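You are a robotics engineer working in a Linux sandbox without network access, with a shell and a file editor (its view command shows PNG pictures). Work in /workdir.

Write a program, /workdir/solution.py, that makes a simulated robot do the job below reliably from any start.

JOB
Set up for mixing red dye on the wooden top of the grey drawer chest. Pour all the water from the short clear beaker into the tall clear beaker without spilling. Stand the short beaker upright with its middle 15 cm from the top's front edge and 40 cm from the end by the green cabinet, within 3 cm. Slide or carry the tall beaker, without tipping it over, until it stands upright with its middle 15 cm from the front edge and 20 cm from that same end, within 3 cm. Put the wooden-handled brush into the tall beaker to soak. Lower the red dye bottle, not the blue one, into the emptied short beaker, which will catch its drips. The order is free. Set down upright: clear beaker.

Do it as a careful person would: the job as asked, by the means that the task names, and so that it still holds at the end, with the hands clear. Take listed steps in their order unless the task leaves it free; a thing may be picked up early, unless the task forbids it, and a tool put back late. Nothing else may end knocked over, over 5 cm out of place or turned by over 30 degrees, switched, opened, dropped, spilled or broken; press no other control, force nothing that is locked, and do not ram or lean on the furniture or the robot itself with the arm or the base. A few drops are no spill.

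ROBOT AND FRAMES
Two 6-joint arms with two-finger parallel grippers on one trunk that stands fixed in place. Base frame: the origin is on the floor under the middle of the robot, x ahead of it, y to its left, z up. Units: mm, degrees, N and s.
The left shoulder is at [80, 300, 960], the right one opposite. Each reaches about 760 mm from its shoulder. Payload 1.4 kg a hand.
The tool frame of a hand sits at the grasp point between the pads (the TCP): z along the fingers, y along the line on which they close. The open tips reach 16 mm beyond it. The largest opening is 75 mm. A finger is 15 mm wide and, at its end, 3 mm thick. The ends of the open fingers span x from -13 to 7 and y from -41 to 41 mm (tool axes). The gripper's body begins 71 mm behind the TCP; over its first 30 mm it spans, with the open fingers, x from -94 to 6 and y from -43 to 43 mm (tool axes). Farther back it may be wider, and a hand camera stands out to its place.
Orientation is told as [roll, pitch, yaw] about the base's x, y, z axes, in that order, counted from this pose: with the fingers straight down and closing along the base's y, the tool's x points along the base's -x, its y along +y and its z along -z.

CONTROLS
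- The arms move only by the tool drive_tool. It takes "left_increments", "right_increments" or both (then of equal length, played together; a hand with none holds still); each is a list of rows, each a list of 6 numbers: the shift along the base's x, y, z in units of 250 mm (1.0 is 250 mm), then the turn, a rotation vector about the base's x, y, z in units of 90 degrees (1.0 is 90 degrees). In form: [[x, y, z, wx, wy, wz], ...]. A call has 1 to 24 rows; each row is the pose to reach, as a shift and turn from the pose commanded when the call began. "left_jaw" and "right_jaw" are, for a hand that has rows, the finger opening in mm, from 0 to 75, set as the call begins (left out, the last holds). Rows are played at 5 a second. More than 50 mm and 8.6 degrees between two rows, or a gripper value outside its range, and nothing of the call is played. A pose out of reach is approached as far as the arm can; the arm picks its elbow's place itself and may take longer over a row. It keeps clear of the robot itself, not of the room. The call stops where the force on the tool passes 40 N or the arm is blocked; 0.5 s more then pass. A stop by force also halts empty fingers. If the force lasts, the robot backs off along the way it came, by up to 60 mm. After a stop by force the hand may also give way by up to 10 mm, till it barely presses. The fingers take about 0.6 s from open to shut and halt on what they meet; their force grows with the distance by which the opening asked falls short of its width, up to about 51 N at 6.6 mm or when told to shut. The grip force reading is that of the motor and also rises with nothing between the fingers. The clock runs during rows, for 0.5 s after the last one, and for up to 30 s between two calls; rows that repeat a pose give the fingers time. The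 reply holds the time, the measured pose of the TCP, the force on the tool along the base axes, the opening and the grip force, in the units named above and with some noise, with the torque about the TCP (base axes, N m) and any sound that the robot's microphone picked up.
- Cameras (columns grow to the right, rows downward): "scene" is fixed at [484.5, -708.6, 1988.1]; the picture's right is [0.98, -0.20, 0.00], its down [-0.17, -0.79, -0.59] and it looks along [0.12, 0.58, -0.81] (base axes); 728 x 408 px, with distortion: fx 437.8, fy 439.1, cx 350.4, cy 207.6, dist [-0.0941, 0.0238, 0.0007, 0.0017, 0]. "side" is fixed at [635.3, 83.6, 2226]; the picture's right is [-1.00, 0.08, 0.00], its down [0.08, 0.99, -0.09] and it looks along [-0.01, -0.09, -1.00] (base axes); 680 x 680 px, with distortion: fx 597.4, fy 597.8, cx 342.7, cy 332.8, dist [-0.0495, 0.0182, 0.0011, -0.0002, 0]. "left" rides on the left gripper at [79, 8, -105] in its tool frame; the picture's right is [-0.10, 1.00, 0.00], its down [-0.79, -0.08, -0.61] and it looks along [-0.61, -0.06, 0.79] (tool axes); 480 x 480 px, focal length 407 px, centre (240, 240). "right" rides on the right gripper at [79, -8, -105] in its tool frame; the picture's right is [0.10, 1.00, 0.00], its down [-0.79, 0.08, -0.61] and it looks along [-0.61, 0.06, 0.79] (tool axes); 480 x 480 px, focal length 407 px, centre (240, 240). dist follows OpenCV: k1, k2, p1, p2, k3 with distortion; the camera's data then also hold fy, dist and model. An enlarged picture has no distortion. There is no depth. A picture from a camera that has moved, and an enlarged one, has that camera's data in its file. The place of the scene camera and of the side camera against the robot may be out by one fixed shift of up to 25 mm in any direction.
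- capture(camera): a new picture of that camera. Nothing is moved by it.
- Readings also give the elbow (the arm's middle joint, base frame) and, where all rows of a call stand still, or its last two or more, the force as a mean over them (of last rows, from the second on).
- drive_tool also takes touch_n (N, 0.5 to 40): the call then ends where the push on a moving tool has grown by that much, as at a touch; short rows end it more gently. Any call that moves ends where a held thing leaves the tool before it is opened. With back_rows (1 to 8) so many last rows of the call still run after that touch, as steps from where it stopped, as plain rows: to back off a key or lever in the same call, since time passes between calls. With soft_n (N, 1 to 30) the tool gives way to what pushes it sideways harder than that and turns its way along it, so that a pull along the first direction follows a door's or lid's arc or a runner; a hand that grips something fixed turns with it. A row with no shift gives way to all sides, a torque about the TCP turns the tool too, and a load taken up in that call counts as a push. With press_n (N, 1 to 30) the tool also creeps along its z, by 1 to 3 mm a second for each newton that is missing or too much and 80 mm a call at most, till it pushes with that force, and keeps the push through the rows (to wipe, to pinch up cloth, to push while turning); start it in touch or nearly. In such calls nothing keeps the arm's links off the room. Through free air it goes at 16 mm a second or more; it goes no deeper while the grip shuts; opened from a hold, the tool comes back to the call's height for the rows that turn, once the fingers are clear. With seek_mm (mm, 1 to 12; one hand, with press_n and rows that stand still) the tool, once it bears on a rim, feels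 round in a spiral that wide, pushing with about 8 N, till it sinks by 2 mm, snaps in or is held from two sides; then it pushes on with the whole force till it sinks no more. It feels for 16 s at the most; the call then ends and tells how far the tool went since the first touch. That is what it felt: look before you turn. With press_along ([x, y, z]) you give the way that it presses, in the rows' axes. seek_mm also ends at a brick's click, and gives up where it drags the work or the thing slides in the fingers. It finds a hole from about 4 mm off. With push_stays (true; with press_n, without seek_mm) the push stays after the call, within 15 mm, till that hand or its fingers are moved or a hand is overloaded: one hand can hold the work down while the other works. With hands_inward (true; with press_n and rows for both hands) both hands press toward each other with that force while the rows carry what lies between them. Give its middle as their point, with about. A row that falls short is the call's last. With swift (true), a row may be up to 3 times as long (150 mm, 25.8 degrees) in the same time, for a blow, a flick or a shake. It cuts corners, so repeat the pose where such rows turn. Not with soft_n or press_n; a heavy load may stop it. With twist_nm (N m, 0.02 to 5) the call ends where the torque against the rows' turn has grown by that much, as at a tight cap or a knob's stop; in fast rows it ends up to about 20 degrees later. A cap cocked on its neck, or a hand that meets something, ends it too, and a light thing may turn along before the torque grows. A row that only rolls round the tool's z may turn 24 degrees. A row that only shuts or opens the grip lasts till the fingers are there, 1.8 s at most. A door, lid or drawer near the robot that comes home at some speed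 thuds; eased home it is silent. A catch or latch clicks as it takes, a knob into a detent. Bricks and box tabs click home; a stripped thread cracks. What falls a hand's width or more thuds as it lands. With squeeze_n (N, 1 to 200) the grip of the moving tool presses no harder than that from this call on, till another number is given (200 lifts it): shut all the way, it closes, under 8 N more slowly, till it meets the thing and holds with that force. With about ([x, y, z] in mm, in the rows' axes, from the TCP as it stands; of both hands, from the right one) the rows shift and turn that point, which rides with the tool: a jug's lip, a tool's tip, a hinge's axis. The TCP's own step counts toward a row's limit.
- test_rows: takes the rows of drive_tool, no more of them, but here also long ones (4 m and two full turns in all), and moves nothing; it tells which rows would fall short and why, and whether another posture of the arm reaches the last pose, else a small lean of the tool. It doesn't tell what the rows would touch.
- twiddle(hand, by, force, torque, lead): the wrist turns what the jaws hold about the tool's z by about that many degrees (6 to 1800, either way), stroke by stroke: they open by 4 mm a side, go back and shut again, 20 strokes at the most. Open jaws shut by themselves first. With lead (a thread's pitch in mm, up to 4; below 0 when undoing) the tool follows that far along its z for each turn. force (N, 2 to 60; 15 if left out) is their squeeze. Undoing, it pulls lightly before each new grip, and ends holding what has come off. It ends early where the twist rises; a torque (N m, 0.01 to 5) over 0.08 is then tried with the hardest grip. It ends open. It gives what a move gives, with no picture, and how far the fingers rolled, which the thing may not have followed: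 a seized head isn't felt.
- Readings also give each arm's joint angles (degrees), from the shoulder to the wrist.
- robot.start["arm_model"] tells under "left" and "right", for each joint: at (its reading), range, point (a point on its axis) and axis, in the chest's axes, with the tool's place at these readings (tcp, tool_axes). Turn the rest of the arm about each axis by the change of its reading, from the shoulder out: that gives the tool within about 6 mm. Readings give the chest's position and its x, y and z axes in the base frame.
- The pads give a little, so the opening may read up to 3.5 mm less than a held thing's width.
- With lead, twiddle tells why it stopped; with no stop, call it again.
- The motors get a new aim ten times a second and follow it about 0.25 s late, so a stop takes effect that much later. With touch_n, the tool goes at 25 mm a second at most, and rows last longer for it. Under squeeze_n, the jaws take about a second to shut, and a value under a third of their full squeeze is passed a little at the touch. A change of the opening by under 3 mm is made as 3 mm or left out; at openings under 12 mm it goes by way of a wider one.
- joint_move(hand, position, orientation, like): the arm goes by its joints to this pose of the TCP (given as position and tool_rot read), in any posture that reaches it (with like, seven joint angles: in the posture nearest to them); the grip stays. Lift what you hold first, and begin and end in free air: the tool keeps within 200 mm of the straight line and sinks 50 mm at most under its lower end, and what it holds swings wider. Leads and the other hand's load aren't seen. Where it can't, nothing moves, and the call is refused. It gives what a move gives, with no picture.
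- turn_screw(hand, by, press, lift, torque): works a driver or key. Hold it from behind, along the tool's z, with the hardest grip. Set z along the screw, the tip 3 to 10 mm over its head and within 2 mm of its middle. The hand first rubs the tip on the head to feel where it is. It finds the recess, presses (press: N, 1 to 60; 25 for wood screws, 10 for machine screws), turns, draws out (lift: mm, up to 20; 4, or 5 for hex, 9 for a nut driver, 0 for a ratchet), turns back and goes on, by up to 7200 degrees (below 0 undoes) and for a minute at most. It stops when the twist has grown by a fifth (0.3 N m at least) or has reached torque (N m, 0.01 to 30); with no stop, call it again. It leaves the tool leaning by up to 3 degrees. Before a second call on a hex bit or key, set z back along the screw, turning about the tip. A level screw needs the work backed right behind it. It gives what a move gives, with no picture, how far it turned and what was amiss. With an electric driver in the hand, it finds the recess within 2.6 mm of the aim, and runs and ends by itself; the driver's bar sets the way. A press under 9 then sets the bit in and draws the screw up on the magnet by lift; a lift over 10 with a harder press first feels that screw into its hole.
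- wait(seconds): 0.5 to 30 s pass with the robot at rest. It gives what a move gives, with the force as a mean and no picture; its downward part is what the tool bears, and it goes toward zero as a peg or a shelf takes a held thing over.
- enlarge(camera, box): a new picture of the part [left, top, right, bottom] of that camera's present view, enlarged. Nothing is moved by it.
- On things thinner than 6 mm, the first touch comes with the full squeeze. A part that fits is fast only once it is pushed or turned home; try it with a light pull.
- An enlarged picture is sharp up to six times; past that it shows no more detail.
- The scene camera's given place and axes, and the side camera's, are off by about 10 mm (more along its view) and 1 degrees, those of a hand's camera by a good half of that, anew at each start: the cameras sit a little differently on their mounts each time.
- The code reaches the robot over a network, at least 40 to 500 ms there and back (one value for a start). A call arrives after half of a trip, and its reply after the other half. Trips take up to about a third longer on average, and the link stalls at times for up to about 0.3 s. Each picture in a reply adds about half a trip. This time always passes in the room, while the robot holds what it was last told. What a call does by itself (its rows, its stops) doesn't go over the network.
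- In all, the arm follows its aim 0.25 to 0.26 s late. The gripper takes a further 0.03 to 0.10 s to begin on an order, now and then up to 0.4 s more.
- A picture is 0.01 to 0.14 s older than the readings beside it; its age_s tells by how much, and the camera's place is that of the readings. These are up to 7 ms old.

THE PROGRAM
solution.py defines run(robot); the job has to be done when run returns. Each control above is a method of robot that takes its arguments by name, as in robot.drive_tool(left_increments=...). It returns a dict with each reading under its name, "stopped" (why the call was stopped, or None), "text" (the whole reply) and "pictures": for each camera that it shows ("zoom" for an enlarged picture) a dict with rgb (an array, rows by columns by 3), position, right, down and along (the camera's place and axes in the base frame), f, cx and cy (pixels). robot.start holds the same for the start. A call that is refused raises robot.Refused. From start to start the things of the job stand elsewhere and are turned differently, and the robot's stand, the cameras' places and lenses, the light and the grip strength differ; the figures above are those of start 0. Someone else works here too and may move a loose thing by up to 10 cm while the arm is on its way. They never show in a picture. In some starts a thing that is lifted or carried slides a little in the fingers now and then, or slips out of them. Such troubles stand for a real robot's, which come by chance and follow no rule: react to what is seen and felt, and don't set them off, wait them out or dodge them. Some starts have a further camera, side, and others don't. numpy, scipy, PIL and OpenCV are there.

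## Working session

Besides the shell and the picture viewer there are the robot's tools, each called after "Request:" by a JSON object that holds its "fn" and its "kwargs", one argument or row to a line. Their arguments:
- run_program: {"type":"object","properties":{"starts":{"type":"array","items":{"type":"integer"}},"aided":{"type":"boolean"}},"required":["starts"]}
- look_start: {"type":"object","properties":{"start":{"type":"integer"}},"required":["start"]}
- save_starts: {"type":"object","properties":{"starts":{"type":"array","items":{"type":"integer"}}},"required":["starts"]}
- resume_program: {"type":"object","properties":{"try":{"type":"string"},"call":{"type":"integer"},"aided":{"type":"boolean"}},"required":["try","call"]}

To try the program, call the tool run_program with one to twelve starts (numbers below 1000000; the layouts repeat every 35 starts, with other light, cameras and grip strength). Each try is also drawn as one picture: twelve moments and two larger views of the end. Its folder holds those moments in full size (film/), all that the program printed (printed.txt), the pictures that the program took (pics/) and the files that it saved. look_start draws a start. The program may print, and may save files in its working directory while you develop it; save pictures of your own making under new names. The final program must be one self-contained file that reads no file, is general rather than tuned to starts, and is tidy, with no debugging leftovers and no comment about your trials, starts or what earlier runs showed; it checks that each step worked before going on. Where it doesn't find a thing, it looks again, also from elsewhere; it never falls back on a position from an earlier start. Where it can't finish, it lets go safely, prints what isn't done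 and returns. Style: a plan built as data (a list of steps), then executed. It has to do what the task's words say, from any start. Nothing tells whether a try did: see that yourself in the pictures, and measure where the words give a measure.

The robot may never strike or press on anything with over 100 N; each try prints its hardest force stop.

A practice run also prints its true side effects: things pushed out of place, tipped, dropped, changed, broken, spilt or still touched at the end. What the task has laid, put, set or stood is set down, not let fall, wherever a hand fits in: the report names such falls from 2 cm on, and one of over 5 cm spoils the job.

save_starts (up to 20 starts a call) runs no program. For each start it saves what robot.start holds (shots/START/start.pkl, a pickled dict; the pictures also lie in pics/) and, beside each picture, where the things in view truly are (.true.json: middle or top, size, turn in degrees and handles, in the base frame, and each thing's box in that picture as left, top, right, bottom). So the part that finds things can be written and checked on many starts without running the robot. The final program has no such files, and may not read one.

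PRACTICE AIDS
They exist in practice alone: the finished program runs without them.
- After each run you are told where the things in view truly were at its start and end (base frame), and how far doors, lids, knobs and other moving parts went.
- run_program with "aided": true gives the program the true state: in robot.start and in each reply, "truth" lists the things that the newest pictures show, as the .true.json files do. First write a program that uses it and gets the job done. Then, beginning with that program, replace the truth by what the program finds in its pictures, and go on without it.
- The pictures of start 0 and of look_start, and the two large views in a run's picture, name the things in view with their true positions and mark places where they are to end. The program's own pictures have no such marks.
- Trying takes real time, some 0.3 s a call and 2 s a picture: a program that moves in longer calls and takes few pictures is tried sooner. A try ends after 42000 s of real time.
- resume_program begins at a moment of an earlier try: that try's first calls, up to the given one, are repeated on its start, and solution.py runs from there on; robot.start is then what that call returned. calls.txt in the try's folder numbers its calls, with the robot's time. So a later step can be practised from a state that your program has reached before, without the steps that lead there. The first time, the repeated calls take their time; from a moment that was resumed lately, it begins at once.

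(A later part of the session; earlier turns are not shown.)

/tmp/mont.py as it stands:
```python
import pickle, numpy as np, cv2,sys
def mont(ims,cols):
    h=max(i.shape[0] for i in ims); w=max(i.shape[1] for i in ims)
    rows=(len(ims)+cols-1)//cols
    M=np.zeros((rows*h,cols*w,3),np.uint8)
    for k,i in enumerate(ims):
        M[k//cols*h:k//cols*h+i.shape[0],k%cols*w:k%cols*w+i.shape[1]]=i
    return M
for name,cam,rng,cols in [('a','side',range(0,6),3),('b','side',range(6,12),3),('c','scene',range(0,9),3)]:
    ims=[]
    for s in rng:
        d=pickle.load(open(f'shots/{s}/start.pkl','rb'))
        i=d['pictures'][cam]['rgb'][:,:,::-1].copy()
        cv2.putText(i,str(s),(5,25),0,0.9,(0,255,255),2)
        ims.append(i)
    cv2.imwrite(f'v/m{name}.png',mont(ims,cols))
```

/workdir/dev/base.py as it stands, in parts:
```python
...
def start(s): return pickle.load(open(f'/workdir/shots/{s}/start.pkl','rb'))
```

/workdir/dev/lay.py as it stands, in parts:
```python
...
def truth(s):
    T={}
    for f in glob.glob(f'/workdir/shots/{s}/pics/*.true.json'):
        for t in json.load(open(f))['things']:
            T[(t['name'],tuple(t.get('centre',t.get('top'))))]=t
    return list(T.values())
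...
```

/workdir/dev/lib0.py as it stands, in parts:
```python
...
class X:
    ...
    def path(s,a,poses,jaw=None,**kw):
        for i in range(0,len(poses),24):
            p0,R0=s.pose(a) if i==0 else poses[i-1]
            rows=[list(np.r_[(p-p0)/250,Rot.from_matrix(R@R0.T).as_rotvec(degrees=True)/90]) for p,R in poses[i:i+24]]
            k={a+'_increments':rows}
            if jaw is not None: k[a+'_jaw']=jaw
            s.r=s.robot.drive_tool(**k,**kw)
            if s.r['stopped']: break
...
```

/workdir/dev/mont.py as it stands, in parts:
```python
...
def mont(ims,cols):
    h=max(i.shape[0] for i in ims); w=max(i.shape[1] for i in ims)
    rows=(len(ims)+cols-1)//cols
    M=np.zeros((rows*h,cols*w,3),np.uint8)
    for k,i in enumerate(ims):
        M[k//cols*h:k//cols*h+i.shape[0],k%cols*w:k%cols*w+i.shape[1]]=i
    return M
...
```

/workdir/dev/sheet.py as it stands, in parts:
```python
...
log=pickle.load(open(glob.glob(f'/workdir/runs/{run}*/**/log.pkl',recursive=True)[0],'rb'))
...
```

```bash
cd /workdir && cat dev/e3.py dev/dbg.py dev/base.py dev/mk.sh dev/sheet.py
```

```text
def transfer(robot,arms,sc,name,place,cont=None,pour=False):
    G,gc=grips(name); out=[]
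    for side in SHOULDERS:
        a,pa=pick_costs(side,sc,name,G); b,pb=put_costs(side,sc,name,G,place,cont)
        c=pour_costs(side,sc,G) if pour else 0*a
        tot=a.min(0)+b.min(0)+c.min(0)+gc; k=tot.argmin()
        out.append((tot[k],side,G[k],pa[a[:,k].argmin()],pb[b[:,k].argmin()],SPINS[c[:,k].argmin()]))
    cost,side,g,p0,p1,facing=min(out,key=lambda o:o[0]); arm=arms[side]
    print('=====',name,side,cost,np.degrees(np.arccos(-g[2,2])))
    for s,o in arms.items():
        if s!=side and np.linalg.norm(o.pose[:3,3]-REST[s][:3,3])>30: o.follow(route(s,sc,o.pose,REST[s],o.jaw)[1:])
    look,hover,grip=approach(name,p0,g)
    arm.jaw=JAW[name]; arm.follow(route(side,sc,arm.pose,look,arm.jaw)[1:]); show(arm,'look',look)
    keep(name+'-look',side,robot.capture(camera=side),arm)
    arm.go(hover); keep(name+'-hover',side,robot.capture(camera=side),arm)
    arm.go(grip,8); show(arm,'grip',grip); arm.set_jaw(0); show(arm,'shut',grip)
    held=inverse(arm.pose)@p0
    up=shift(0.,0.,CARRY_HEIGHT)@grip; arm.follow([up],8); show(arm,'lift',up); arm.settle(up,4); show(arm,'lift',up)
    r=keep(name+'-held',side,robot.capture(camera=side),arm); print('believed',transform(arm.pose@held,[(0,0,HEIGHT[name]/2)]).round(),tt(r,name))
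    rest=sc.without(name)
    if pour:
        tilts=np.r_[np.arange(0,30,5.),np.arange(30,104.1,2)]
        P=pouring(sc.things[TALL],facing,np.sign(g[1,3]),tilts)@inverse(held)
        arm.follow(route(side,rest,arm.pose,P[0],10,(name,held),True)[1:],15); arm.settle(P[0],4)
        last=0
        for k in (6,14,21,28,len(P)-1):
            arm.play(P[last+1:k+1]); last=k; show(arm,'tilt%d'%tilts[k],P[k]); arm.lead+=0.7*np.concatenate(difference(arm.pose,P[k]))
            r=arm.reading; print('believed',transform(arm.pose@held,[(0,0,50)]).round(),tt(r,name))
            if k in (len(P)-1,): keep('tilt%d'%tilts[k],side,robot.capture(camera=side),arm)
        robot.wait(seconds=2)
        arm.follow(P[::-4]); arm.follow(P[:1])
    down=p1@inverse(held); over=shift(0.,0.,entry_height(cont))@down
    arm.follow(route(side,rest,arm.pose,over,10,(name,held),name!=BRUSH)[1:],20); arm.settle(over); show(arm,'over',over)
    r=zoom(robot,'scene',place[:3,3]+[0,0,100],150,name+'-over',arm); print('believed',transform(arm.pose@held,[(0,0,HEIGHT[name]/2)]).round(),tt(r,name))
    keep(name+'-over',side,robot.capture(camera=side),arm)
    arm.follow([shift(0.,0.,6.)@down],10); arm.lead[2]=0; arm.follow([shift(0.,0.,-6.)@down],5); show(arm,'down',down)
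    arm.relax(); arm.set_jaw(JAW[name]); show(arm,'open',down)
    arm.follow([approach(name,p1,g)[1] if name!=BRUSH else arm.pose@shift(0.,0.,-60.)]+([shift(0.,0.,30.)@arm.pose@shift(0.,0.,-70.)] if name==BRUSH else []),10)
    r=zoom(robot,'scene',place[:3,3]+[0,0,80],130,name+'-done',arm); print('goal',place[:3,3].round(),tt(r,name))
    c=[t for t in r['truth'] if t['name']==TN[name]][0]['centre']
    return sc.with_thing(name,shift(c[0],c[1],place[2,3]))
def run(robot):
    arms={s:Arm(robot,s) for s in SHOULDERS}; sc=scene_from_truth(robot.start['truth'])
    for s,a in arms.items(): a.follow([moved(a.pose,UP*max(0,1020-a.pose[2,3])),REST[s]])
    up=shift(0,0,5.)
    sc=transfer(robot,arms,sc,TALL,sc.spot(200,150))
    sc=transfer(robot,arms,sc,SHORT,sc.spot(400,150),pour=True)
    sc=transfer(robot,arms,sc,RED,up@sc.things[SHORT],SHORT)
    sc=transfer(robot,arms,sc,BRUSH,up@sc.things[TALL],TALL)

import pickle
LOG=[]
def _proj(c,P):
    P=np.atleast_2d(P)-c['position']; z=P@c['along']; x=P@c['right']/z; y=P@c['down']/z
    return np.stack([c['f']*x+c['cx'],c['f']*y+c['cy']],1)
def keep(tag,cam,r,arm=None):
    LOG.append(dict(tag=tag,cam=cam,pic=list(r['pictures'].values())[0],truth=r.get('truth'),tool=arm.pose if arm else None,width=arm.width if arm else None)); pickle.dump(LOG,open('log.pkl','wb')); return r
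def zoom(robot,cam,P,half,tag,arm=None):
    c=robot.start['pictures'][cam]; u,v=_proj(c,P)[0]; h=half*c['f']/((P-c['position'])@c['along']); H,W=c['rgb'].shape[:2]
    return keep(tag,cam,robot.enlarge(camera=cam,box=[int(max(0,u-h)),int(max(0,v-h)),int(min(W,u+h)),int(min(H,v+h))]),arm)
def show(arm,tag,target=None):
    r=arm.reading; a=arm.side
    print(tag,r['clock'],r[a+'_position'],'err',None if target is None else np.concatenate(difference(target,arm.pose)).round(1),'lead',arm.lead.round(0),'F',r[a+'_force'],'w',arm.width,[l for l in r['text'].split('\n') if not l.startswith(('left_','right_','chest','clock','left joints','right joints'))])
def scene_from_truth(T):
    top=[t for t in T if t['name']=='pattern chest top'][0]
    TOP=shift(*top['top'])@turn('z',top['yaw'])@shift(-530.,-320.,0.)
    g=lambda n:[t for t in T if t['name']==n]
    th={TALL:standing(*g('measuring beaker')[0]['centre'][:2]),SHORT:standing(*g('rinse beaker')[0]['centre'][:2])}
    d=g('dye bottle'); th[RED]=standing(*d[0]['centre'][:2])
    if len(d)>1: th[BLUE]=standing(*d[1]['centre'][:2])
    b=g('cement brush')[0]; a=np.radians(b['yaw'])
    th[BRUSH]=lying(b['centre'][0]+94*np.cos(a),b['centre'][1]+94*np.sin(a),b['yaw']+180)
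    return Scene(TOP,th)
TN={TALL:'measuring beaker',SHORT:'rinse beaker',RED:'dye bottle',BRUSH:'cement brush'}
def tt(r,name): return [(t['centre'],t['tilt'],t['foot_top_z']) for t in r.get('truth',[]) if t['name']==TN[name]][:1]
import sys,glob,json,pickle,time
sys.path.insert(0,'/workdir/dev')
from lay import truth
exec(''.join(open(f).read() for f in sorted(glob.glob('/workdir/src/[0-9]*.py'))))
BLUEPOS={}
def scene_from_truth(T,blue=None):
    top=[t for t in T if t['name']=='pattern chest top'][0]
    TOP=shift(*top['top'])@turn('z',top['yaw'])@shift(-530.,-320.,0.)
    g=lambda n:[t for t in T if t['name']==n]
    th={TALL:standing(*g('measuring beaker')[0]['centre'][:2]),SHORT:standing(*g('rinse beaker')[0]['centre'][:2])}
    d=g('dye bottle'); th[RED]=standing(*d[0]['centre'][:2])
    if len(d)>1: th[BLUE]=standing(*d[1]['centre'][:2])
    elif blue is not None: th[BLUE]=standing(*blue)
    b=g('cement brush')[0]; a=np.radians(b['yaw'])
    th[BRUSH]=lying(b['centre'][0]+94*np.cos(a),b['centre'][1]+94*np.sin(a),b['yaw']+180)
    return Scene(TOP,th)
def start(s): return pickle.load(open(f'/workdir/shots/{s}/start.pkl','rb'))
#!/bin/bash
cd /workdir; cat src/[0-9]*.py "$@" > solution.py
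import pickle,sys,cv2,numpy as np,glob
sys.path.insert(0,'/workdir/dev')
from mont import mont
run=sys.argv[1]; cols=int(sys.argv[2]); size=int(sys.argv[3]); sel=sys.argv[4:]
log=pickle.load(open(glob.glob(f'/workdir/runs/{run}*/**/log.pkl',recursive=True)[0],'rb'))
ims=[]
for k,e in enumerate(log):
    if sel and not any(s==e['tag'] or s==e['tag']+':'+e['cam'] or s==':'+e['cam'] or s==str(k) for s in sel): continue
    i=e['pic']['rgb'][:,:,::-1]; f=size/max(i.shape[:2]); i=cv2.resize(i,None,fx=f,fy=f,interpolation=cv2.INTER_AREA)
    cv2.putText(i,f"{k} {e['tag']} {e['cam']}",(3,14),0,0.5,(0,255,255),1); ims.append(i)
cv2.imwrite('/workdir/v/a.png',mont(ims,cols))
```

```bash
cd /workdir && cat runs/008_start24/printed.txt | cut -c1-330 | head -30; ls runs/008_start24 runs/008_start24/film; cat runs/008_start24/calls.txt | head -30 | cut -c1-200
```

```text
===== tall beaker right 16.32968788695684 70.02857703238767
look 10.6 [534.3, -204.6, 1101.5] err [-1.2 -2.  -0.3 -0.2 -0.   0.4] lead [0. 0. 0. 0. 0. 0.] F [-3.9, -1.1, -2.6] w 40.0 []
grip 16.1 [609.3, -227.8, 1069.4] err [ 0.3  0.  -1.4  0.1 -0.1  0.1] lead [ 1.  0. -7. -0.  0.  0.] F [-2.1, 0.4, 1.0] w 40.0 []
shut 17.9 [609.3, -227.4, 1069.4] err [ 0.3  0.4 -1.4  0.  -0.1 -0. ] lead [ 1.  0. -7. -0.  0.  0.] F [-1.9, 0.5, 0.3] w 0.0 []
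lift 20.1 [609.4, -226.9, 1100.0] err [ 0.4  0.9 -5.8 -0.   0.2  0.1] lead [ 1.  0. -7. -0.  0.  0.] F [-7.3, 0.3, -3.2] w 0.0 []
lift 21.1 [608.7, -227.6, 1104.4] err [-0.3  0.2 -1.4 -0.1  0.4 -0.1] lead [ 0. -0. -1. -0.  0.  0.] F [-2.9, 0.4, -3.0] w 0.0 []
believed [[ 597. -182. 1030.]] [([590.0, -107.0, 995.0], 0, [920.0, 1070.0])]
over 30.5 [484.7, 195.7, 1104.9] err [-0.4  0.2  0.5  0.   0.1  0.3] lead [ 0.  1. -5. -1.  0.  0.] F [-5.5, -5.9, -3.6] w 0.0 []
believed [[ 447.  223. 1031.]] [([590.0, -107.0, 995.0], 0, [920.0, 1070.0])]
down 34.0 [485.7, 196.9, 1055.2] err [  0.6   1.4 -14.2  -1.4   1.3   0.2] lead [ 0.  1.  0. -1.  0.  0.] F [-2.6, -1.8, -0.8] w 0.0 []
open 37.0 [485.1, 196.9, 1054.3] err [ -0.    1.4 -15.1  -1.5   1.5   0.2] lead [0. 0. 0. 0. 0. 0.] F [-2.8, -2.6, -2.3] w 40.0 []
goal [447. 223. 920.] [([590.0, -107.0, 995.0], 0, [920.0, 1070.0])]
===== short beaker right 8.268397314913582 61.043516229839554
look 43.3 [505.6, -34.6, 1050.8] err [ 1.9  4.1 -4.4 -0.   0.5  0.3] lead [0. 0. 0. 0. 0. 0.] F [5.1, 3.8, 2.2] w 37.1 []
grip 49.8 [548.7, 20.9, 1016.7] err [ 0.8  0.1 -1.2  0.1 -0.1 -0.1] lead [ 1.  1. -8. -0.  0. -0.] F [2.0, 2.5, 3.3] w 37.1 []
shut 51.6 [548.3, 21.8, 1016.8] err [ 0.4  1.  -1.1  0.3  0.  -0.2] lead [ 1.  1. -8. -0.  0. -0.] F [0.1, 0.5, 2.6] w 8.3 []
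lift 53.8 [542.2, 17.0, 1025.6] err [ -5.7  -3.8 -27.3  -1.7   3.3  -0. ] lead [ 1.  1. -8. -0.  0. -0.] F [-4.0, -3.5, -5.2] w 7.0 []
lift 57.6 [547.8, 21.3, 1047.5] err [-0.1  0.5 -5.4  0.1 -0.1 -0.2] lead [ 5.  1. 25.  2. -5. -0.] F [6.5, 4.1, 0.3] w 7.0 []
believed [[ 563.  -14. 1001.]] [([567.0, -11.0, 1000.0], 4, [946.0, 1053.0])]
tilt30 64.0 [543.3, -20.0, 1174.9] err [ 0.6 -4.3  4.9  0.5 -1.6 -0.4] lead [ 3. -2. 25.  2. -4.  0.] F [-7.3, -2.0, -8.3] w 7.0 []
believed [[ 545.  -30. 1116.]] [([551.0, -28.0, 1114.0], 28, [1047.0, 1182.0])]
tilt46 66.2 [556.4, -36.6, 1184.0] err [ 1.3  0.6  4.3 -0.1 -0.5 -0.2] lead [ 3.  1. 22.  2. -3.  0.] F [-3.0, -1.0, -4.0] w 7.0 []
believed [[ 549.  -32. 1124.]] [([556.0, -30.0, 1122.0], 43, [1050.0, 1194.0])]
tilt60 68.3 [569.6, -51.8, 1175.2] err [ 5.3  1.3 -5.3  0.2  0.3 -0. ] lead [ 2.  1. 19.  2. -3.  1.] F [11.9, 2.4, 4.1] w 7.0 []
believed [[ 554.  -35. 1119.]] [([563.0, -33.0, 1115.0], 58, [1044.0, 1186.0])]
tilt74 70.3 [576.9, -68.2, 1186.4] err [ 3.1  1.3  6.2  0.8 -1.   0.1] lead [-2.  0. 22.  2. -3.  1.] F [4.0, 0.2, -0.5] w 7.0 []
believed [[ 556.  -40. 1137.]] [([566.0, -36.0, 1133.0], 72, [1068.0, 1198.0])]
tilt104 73.9 [589.4, -107.8, 1202.6] err [-6.5  0.  20.6  0.9 -2.8  0.5] lead [-4. -1. 18.  1. -2.  0.] F [2.5, 2.3, 2.5] w 6.7 []
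believed [[ 559.  -63. 1177.]] [([570.0, -58.0, 1173.0], 102, [1111.0, 1234.0])]
over 88.6 [430.0, 54.5, 1050.9] err [-0.2 -0.2 -0.9 -0.3 -0.   0.3] lead [ 2.  2. 17.  2. -3.  0.] F [0.6, 1.3, -2.0] w 6.4 []
runs/008_start24:
calls.txt
film
film.png
log.pkl
pics
printed.txt
solution.py

runs/008_start24/film:
00_0s.png
01_13s.png
02_34s.png
03_46s.png
04_57s.png
05_74s.png
06_87s.png
07_110s.png
08_123s.png
09_137s.png
10_163s.png
11_181s.png
1 3.0 s drive_tool
2 6.0 s drive_tool
3 10.6 s drive_tool
4 10.7 s capture
5 13.1 s drive_tool
6 13.1 s capture
7 15.2 s drive_tool
8 16.1 s drive_tool
9 17.9 s drive_tool
10 20.1 s drive_tool
11 21.1 s drive_tool
12 21.1 s capture
13 27.7 s drive_tool
14 29.5 s drive_tool
15 30.5 s drive_tool
16 30.5 s enlarge
17 30.6 s capture
18 32.6 s drive_tool
19 34.0 s drive_tool
20 35.0 s drive_tool
21 37.0 s drive_tool
22 39.1 s drive_tool
23 39.2 s enlarge
24 43.3 s drive_tool
25 43.3 s capture
26 45.6 s drive_tool
27 46.5 s drive_tool
28 46.6 s capture
29 48.9 s drive_tool
30 49.8 s drive_tool
```

```bash
cd /workdir && cat dev/lay.py dev/lib0.py dev/feas.py dev/mont.py; python3 -c "
import json;print(json.dumps(json.load(open('shots/0/pics/000_scene.true.json')))[:3000])"
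```

```text
import pickle, json, numpy as np, glob
def truth(s):
    T={}
    for f in glob.glob(f'/workdir/shots/{s}/pics/*.true.json'):
        for t in json.load(open(f))['things']:
            T[(t['name'],tuple(t.get('centre',t.get('top'))))]=t
    return list(T.values())
if __name__=='__main__':
  for s in range(35):
    T=truth(s)
    top=[t for t in T if t['name']=='pattern chest top'][0]
    a=np.radians(top['yaw']); u=np.array([np.cos(a),np.sin(a)]); v=np.array([-u[1],u[0]])
    c=np.array(top['top'][:2])-500*u-290*v
    f=lambda p:'(%d,%d)'%(np.dot(np.array(p[:2])-c,u),np.dot(np.array(p[:2])-c,v))
    g=lambda n:[t for t in T if t['name']==n]
    b=lambda p:'[%d,%d]'%(p[0],p[1])
    print(s,'yaw',top['yaw'],'gT',b(c+200*u+150*v),'gS',b(c+400*u+150*v),'S',f(g('rinse beaker')[0]['centre']),b(g('rinse beaker')[0]['centre']),'T',f(g('measuring beaker')[0]['centre']),b(g('measuring beaker')[0]['centre']),'Br',f(g('cement brush')[0]['centre']),int(g('cement brush')[0]['yaw']),'D',*[f(t['centre'])+b(t['centre']) for t in g('dye bottle')])
import pickle
def proj(c,P):
    P=np.atleast_2d(P)-c['position']; z=P@c['along']; x=P@c['right']/z; y=P@c['down']/z
    if 'dist' in c:
        k1,k2,p1,p2,k3=c['dist']; r2=x*x+y*y; g=1+k1*r2+k2*r2*r2
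        x,y=x*g+2*p1*x*y+p2*(r2+2*x*x), y*g+p1*(r2+2*y*y)+2*p2*x*y
    return np.stack([c['f']*x+c['cx'],c.get('fy',c['f'])*y+c['cy']],1)
class X:
    def __init__(s,robot): s.robot=robot; s.r=dict(robot.start); s.log=[]; s.cams={k:v for k,v in robot.start['pictures'].items()}
    def pose(s,a): return np.array(s.r[a+'_position']),tool_R(s.r[a+'_tool_rot'])
    def show(s,a,tag=''):
        r=s.r; print(tag,'t',r['clock'],r[a+'_position'],r[a+'_tool_rot'],'F',r[a+'_force'],'w',r[a+'_gripper_width'],r[a+'_grasp_force'],r['stopped'] or '',[l for l in r['text'].split('\n') if ':' not in l or 'reach' in l or 'sound' in l or 'heard' in l])
    def path(s,a,poses,jaw=None,**kw):
        for i in range(0,len(poses),24):
            p0,R0=s.pose(a) if i==0 else poses[i-1]
            rows=[list(np.r_[(p-p0)/250,Rot.from_matrix(R@R0.T).as_rotvec(degrees=True)/90]) for p,R in poses[i:i+24]]
            k={a+'_increments':rows}
            if jaw is not None: k[a+'_jaw']=jaw
            s.r=s.robot.drive_tool(**k,**kw)
            if s.r['stopped']: break
    def go(s,a,p,R,step=25,turn=6,fix=1,jaw=None,**kw):
        p=np.array(p,float)
        for k in range(fix+1):
            p0,R0=s.pose(a); w=Rot.from_matrix(R@R0.T).as_rotvec(degrees=True)
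            n=int(max(np.linalg.norm(p-p0)/step,np.linalg.norm(w)/turn))+1
            s.path(a,[(p0+(p-p0)*t,rot(w*t)@R0) for t in np.arange(1,n+1)/n],jaw,**kw)
            if s.r['stopped']: break
    def jaw(s,a,w,n=4,**kw): s.r=s.robot.drive_tool(**{a+'_increments':[[0]*6]*n,a+'_jaw':w},**kw)
    def keep(s,tag,cam,r):
        pic=list(r['pictures'].values())[0]
        s.log.append(dict(tag=tag,cam=cam,pic=pic,truth=r.get('truth'),r={k:v for k,v in s.r.items() if k not in('pictures','truth','text')}))
        return r
    def cap(s,cam,tag=''): return s.keep(tag,cam,s.robot.capture(camera=cam))
    def zoom(s,cam,P,half,tag=''):
        c=s.cams[cam]; u,v=proj(c,np.array(P,float))[0]; h=half*c['f']/((P-c['position'])@c['along'])
        H,W=c['rgb'].shape[:2]
        return s.keep(tag,cam,s.robot.enlarge(camera=cam,box=[int(max(0,u-h)),int(max(0,v-h)),int(min(W,u+h)),int(min(H,v+h))]))
    def save(s): pickle.dump(s.log,open('log.pkl','wb'))
def thing(r,name): return [t for t in r['truth'] if t['name']==name][0]
def az(a,p): return np.degrees(np.arctan2(p[1]-BASE[a][1],p[0]-BASE[a][0]))
from base import *
def tr(sc,name,place,cont=None,pour=False):
    G,gc=grips(name); out=[]
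    for side in SHOULDERS:
        a=pick_costs(side,sc,name,G)[0]; b=put_costs(side,sc,name,G,place,cont)[0]
        c=pour_costs(side,sc,G).min(0) if pour else 0*gc
        tot=a.min(0)+b.min(0)+c+gc; k=tot.argmin()
        out.append((tot[k],side[0],np.degrees(np.arccos(-G[k][2,2])),a.min(0)[k],b.min(0)[k],c[k]))
    o=min(out); return '%s%3.0f° %4.0f'%(o[1],o[2],min(o[0],999))
for s in range(35):
    t=time.time(); sc=scene_from_truth(truth(s)); gT=sc.spot(200,150); gS=sc.spot(400,150); up=shift(0,0,5.)
    a=sc.with_thing(TALL,gT); b=a.with_thing(SHORT,gS); c=b.with_thing(RED,up@gS); d=sc.with_thing(SHORT,gS)
    print('%2d'%s,'M',tr(sc,TALL,gT),'| P',tr(a,SHORT,gS,pour=True),'| B',tr(b,RED,up@gS,SHORT),'| K',tr(c,BRUSH,up@gT,TALL),'|| P0',tr(sc,SHORT,gS,pour=True),'B0',tr(d,RED,up@gS,SHORT),'K0',tr(sc.without(TALL,SHORT),BRUSH,up@gT),'%.1f'%(time.time()-t))
import cv2,sys,numpy as np
def mont(ims,cols):
    h=max(i.shape[0] for i in ims); w=max(i.shape[1] for i in ims)
    rows=(len(ims)+cols-1)//cols
    M=np.zeros((rows*h,cols*w,3),np.uint8)
    for k,i in enumerate(ims):
        M[k//cols*h:k//cols*h+i.shape[0],k%cols*w:k%cols*w+i.shape[1]]=i
    return M
if __name__=='__main__':
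    out=sys.argv[1]; cols=int(sys.argv[2]); sc=float(sys.argv[3])
    ims=[]
    for f in sys.argv[4:]:
        i=cv2.imread(f); i=cv2.resize(i,None,fx=sc,fy=sc,interpolation=cv2.INTER_AREA)
        cv2.putText(i,f.split('/')[-1][:-4],(3,14),0,0.5,(0,255,255),1); ims.append(i)
    cv2.imwrite(out,mont(ims,cols))
{"time_s": 0.0, "things": [{"name": "rinse beaker", "centre": [573.0, 219.0, 970.0], "size": [80.0, 78.0, 100.0], "yaw": -4.0, "tilt": 0, "foot_top_z": [920.0, 1020.0], "box": [311, 141, 337, 180]}, {"name": "measuring beaker", "centre": [621.0, -32.0, 995.0], "size": [100.0, 98.0, 150.0], "yaw": -148.0, "tilt": 0, "foot_top_z": [920.0, 1070.0], "box": [337, 187, 376, 246]}, {"name": "pattern chest top", "top": [639.0, -23.0, 920.0], "size": [1000.0, 580.0], "yaw": -85.0}, {"name": "cement brush", "centre": [325.0, 149.0, 928.0], "size": [188.0, 28.0, 16.0], "yaw": 98.0, "tilt": 0, "foot_top_z": [920.0, 936.0], "box": [240, 176, 259, 225]}, {"name": "dye bottle", "centre": [637.0, 420.0, 985.0], "size": [52.0, 51.0, 130.0], "yaw": 20.0, "tilt": 0, "foot_top_z": [920.0, 1050.0], "box": [326, 95, 342, 131]}, {"name": "counter pattern", "centre": [513.0, -289.0, 921.0], "size": [341.0, 115.0, 1.0], "yaw": -85.0, "tilt": 0, "foot_top_z": [920.0, 921.0], "box": [306, 267, 367, 393]}, {"name": "dye bottle", "centre": [706.0, 471.0, 985.0], "size": [52.0, 51.0, 130.0], "yaw": 95.0, "tilt": 0, "foot_top_z": [920.0, 1050.0], "box": [343, 83, 359, 119]}]}
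```

```bash
cd /workdir && python3 -c "
import pickle
L=pickle.load(open('runs/008_start24/log.pkl','rb'))
for e in L[:3]: print(e['tag'],[(t['name'],t['centre']) for t in e['truth'] if 'measuring' in t['name']])
import sys; sys.path.insert(0,'dev')
from lay import truth
print([(t['name'],t['centre']) for t in truth(24) if 'measuring' in t['name']])
"; python3 dev/sheet.py 008_start24 5 380; cp v/a.png v/b.png; python3 dev/mont.py v/c.png 3 0.85 shots/{1,5,9,13,19,20,21,30,33}/pics/000_scene.png
```

```text
tall beaker-look [('measuring beaker', [590.0, -107.0, 995.0])]
tall beaker-hover [('measuring beaker', [590.0, -107.0, 995.0])]
tall beaker-held [('measuring beaker', [590.0, -107.0, 995.0])]
[('measuring beaker', [598.0, -182.0, 995.0])]
```

View /workdir/v/b.png

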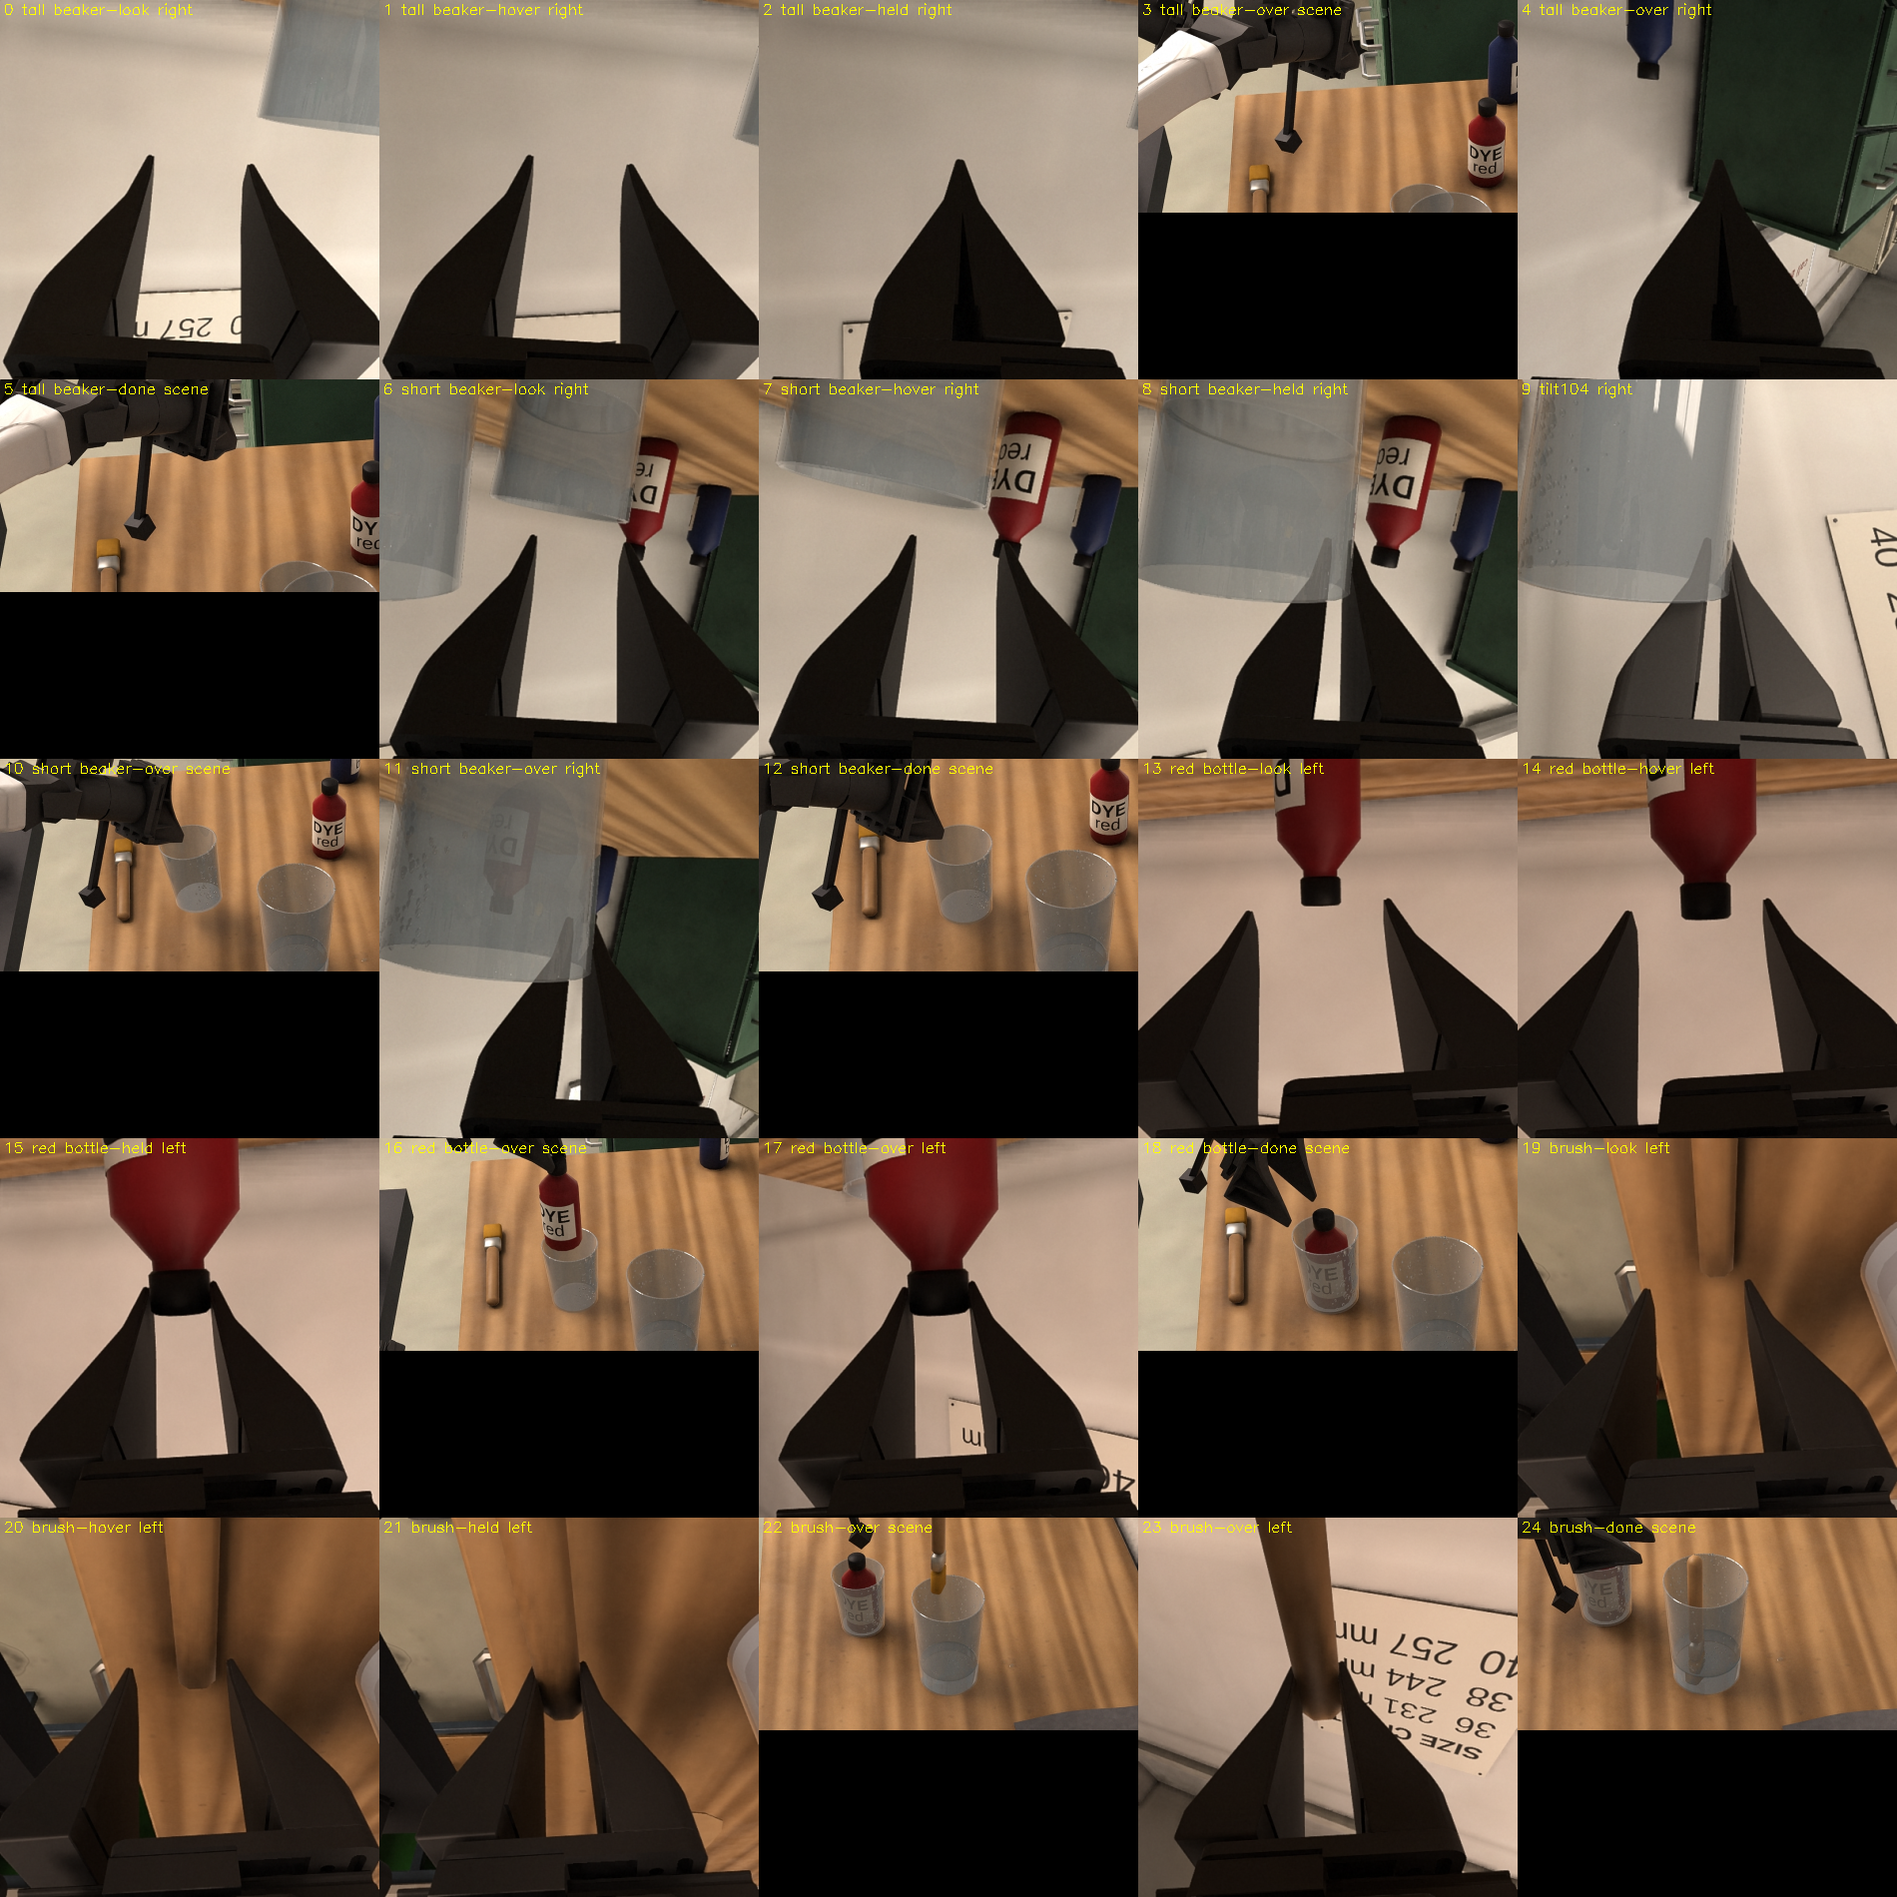

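View /workdir/v/c.png

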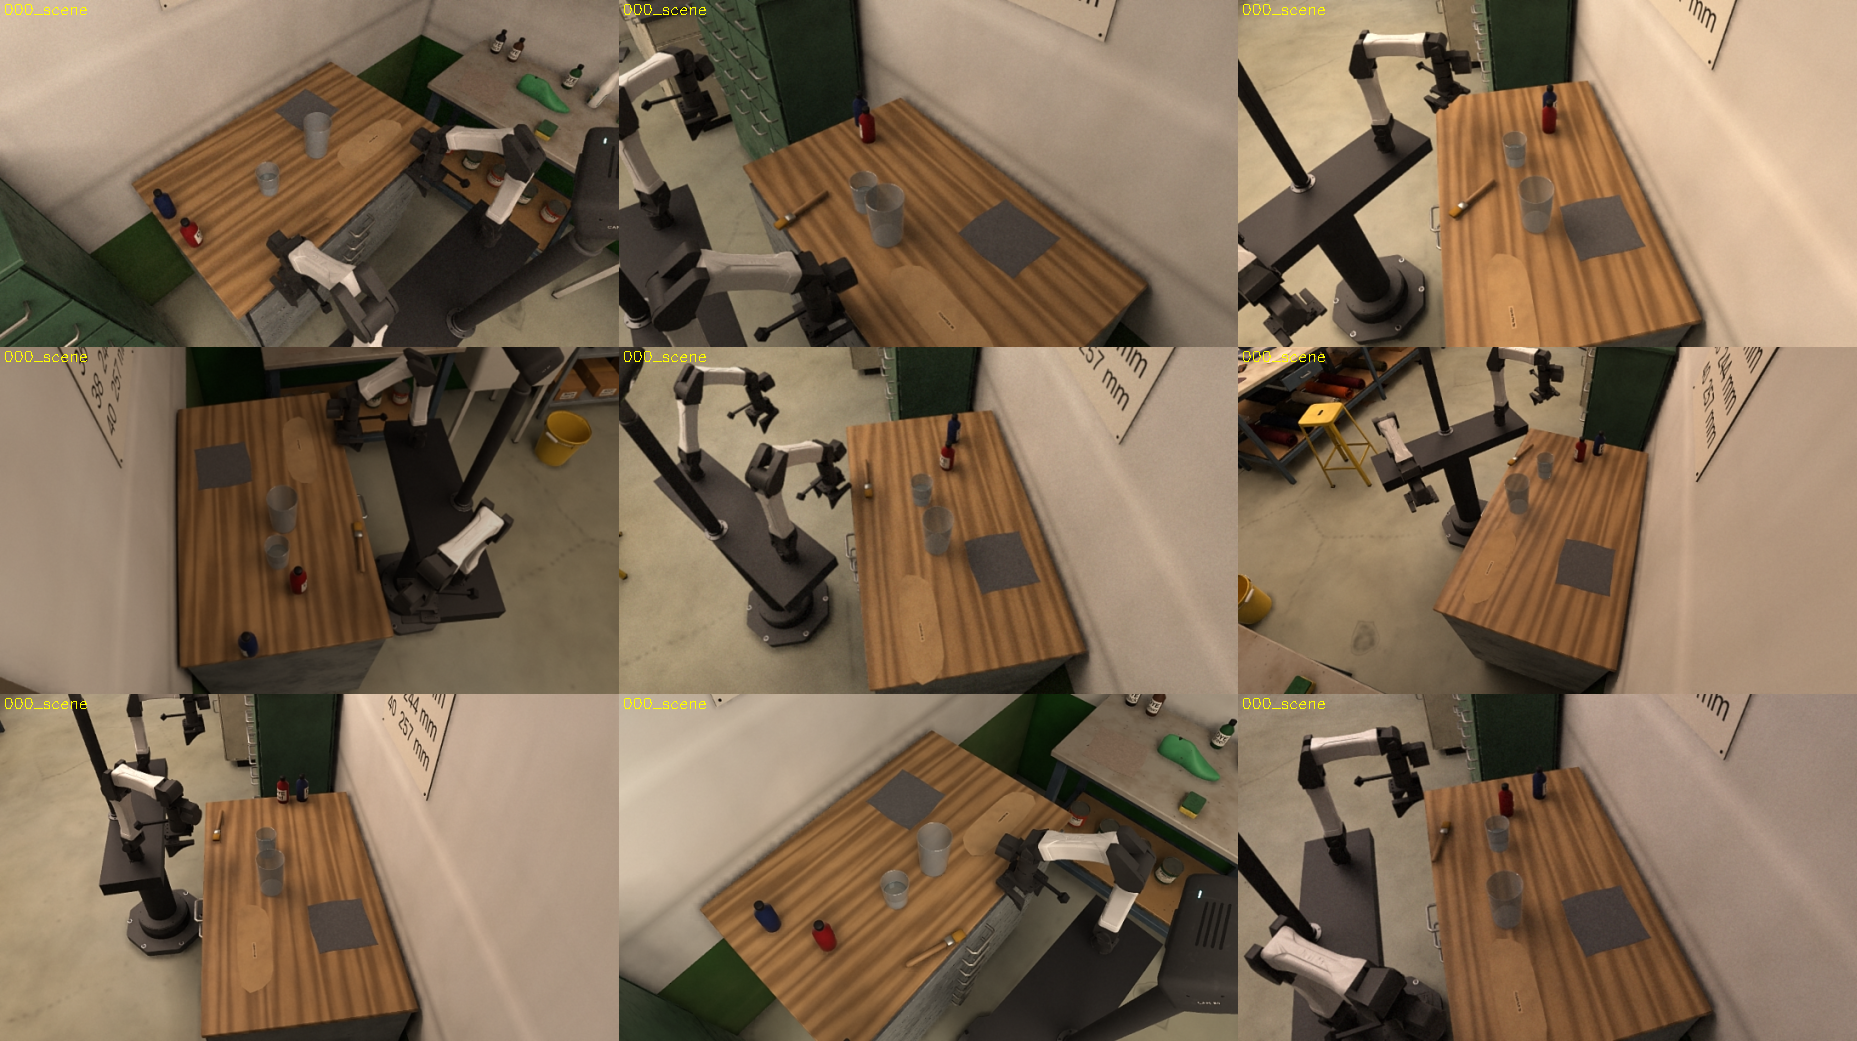

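```bash
cd /workdir && cat > dev/f1.py <<'EOF'
from base import *
from mont import mont
L=pickle.load(open('/workdir/runs/008_start24/log.pkl','rb'))
def feats(rgb):
    lg=np.log(cv2.GaussianBlur(rgb.astype(np.float32),(0,0),1.0)+8)
    return lg.mean(2), lg[...,0]-lg[...,2]
def edges(rgb):
    l,c=feats(rgb)
    gx=[cv2.Sobel(x,-1,1,0)/8 for x in (l,c)]; gy=[cv2.Sobel(x,-1,0,1)/8 for x in (l,c)]
    a=sum(x*x-y*y for x,y in zip(gx,gy)); b=sum(2*x*y for x,y in zip(gx,gy))
    m=np.hypot(a,b)**.5; th=np.arctan2(b,a)/2
    Y,X=np.indices(m.shape,dtype=np.float32)
    nb=np.maximum(*[cv2.remap(m,X+s*np.cos(th),Y+s*np.sin(th),cv2.INTER_LINEAR) for s in (1,-1)])
    t=np.median(m); print(t)
    return (m>=nb)*m**2/(m**2+(2.5*t)**2)
ims=[]
for rgb in [L[6]['pic']['rgb'],L[8]['pic']['rgb'],L[19]['pic']['rgb'],L[12]['pic']['rgb'][:,200:680],start(5)['pictures']['scene']['rgb'][:,100:580]]:
    l,c=feats(rgb)
    g=lambda x:np.repeat(np.clip(x*255,0,255).astype(np.uint8)[...,None],3,2)
    ims+=[rgb[...,::-1],g(c/1.3+.1),g(edges(rgb))]
cv2.imwrite('/workdir/v/a.png',mont([ims[3*i+j] for j in range(3) for i in range(5)],5)[:, :1920])
for s in range(0,40,3):
    p=start(s)['pictures']
    print(s,[(k,{kk:(np.round(v,3) if kk in('f','fy') else '') for kk,v in p[k].items() if kk in('f','fy')},np.round(p[k]['position'])) for k in ('scene','side')])
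EOF
cd dev && python3 f1.py | sed 's/np.float64//g; s/array//g'
```

```text
0.009558471
0.009404751
0.010306925
0.01131765
0.016119182
0 [('scene', {'f': (437.8), 'fy': (439.1)}, ([ 484., -709., 1988.])), ('side', {'f': (597.4), 'fy': (597.8)}, ([ 635.,   84., 2226.]))]
3 [('scene', {'f': (522.0), 'fy': (523.6)}, ([  505., -1174.,  2226.])), ('side', {'f': (621.4), 'fy': (621.8)}, ([ 498., -458., 2220.]))]
6 [('scene', {'f': (478.9), 'fy': (480.3)}, ([  -9.,  564., 2268.])), ('side', {'f': (559.7), 'fy': (560.0)}, ([ 500., -290., 2169.]))]
9 [('scene', {'f': (474.2), 'fy': (475.6)}, ([1166., -277., 1924.])), ('side', {'f': (740.5), 'fy': (741.0)}, ([ 185.,  596., 2201.]))]
12 [('scene', {'f': (402.3), 'fy': (403.5)}, ([ 658., -971., 1657.])), ('side', {'f': (573.7), 'fy': (574.0)}, ([ 528., -111., 2194.]))]
15 [('scene', {'f': (426.7), 'fy': (428.0)}, ([ 460., -587., 1966.])), ('side', {'f': (572.5), 'fy': (572.9)}, ([ 147.,    9., 2117.]))]
18 [('scene', {'f': (359.6), 'fy': (360.7)}, ([ 733., -775., 1955.])), ('side', {'f': (518.9), 'fy': (519.1)}, ([ 698., -105., 2225.]))]
21 [('scene', {'f': (507.4), 'fy': (508.9)}, ([  474., -1648.,  2151.])), ('side', {'f': (869.2), 'fy': (869.7)}, ([ 712.,  808., 2155.]))]
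24 [('scene', {'f': (438.2), 'fy': (439.5)}, ([ 519., -964., 1798.])), ('side', {'f': (575.9), 'fy': (576.2)}, ([ 660.,   89., 2206.]))]
27 [('scene', {'f': (522.0), 'fy': (523.6)}, ([  65., -654., 1898.])), ('side', {'f': (595.9), 'fy': (596.3)}, ([ 723., -264., 2193.]))]
30 [('scene', {'f': (485.0), 'fy': (486.5)}, ([ 128.,  401., 2001.])), ('side', {'f': (681.8), 'fy': (682.2)}, ([ 562., -427., 2144.]))]
33 [('scene', {'f': (463.2), 'fy': (464.6)}, ([ 431., -796., 1895.])), ('side', {'f': (661.4), 'fy': (661.8)}, ([ 586.,   79., 2222.]))]
36 [('scene', {'f': (425.9), 'fy': (427.2)}, ([ 840.,  625., 1990.])), ('side', {'f': (625.9), 'fy': (626.2)}, ([ 520.,   70., 2204.]))]
39 [('scene', {'f': (352.8), 'fy': (353.9)}, ([ 804., -558., 1959.])), ('side', {'f': (591.7), 'fy': (592.0)}, ([ 431.,  205., 2184.]))]
```

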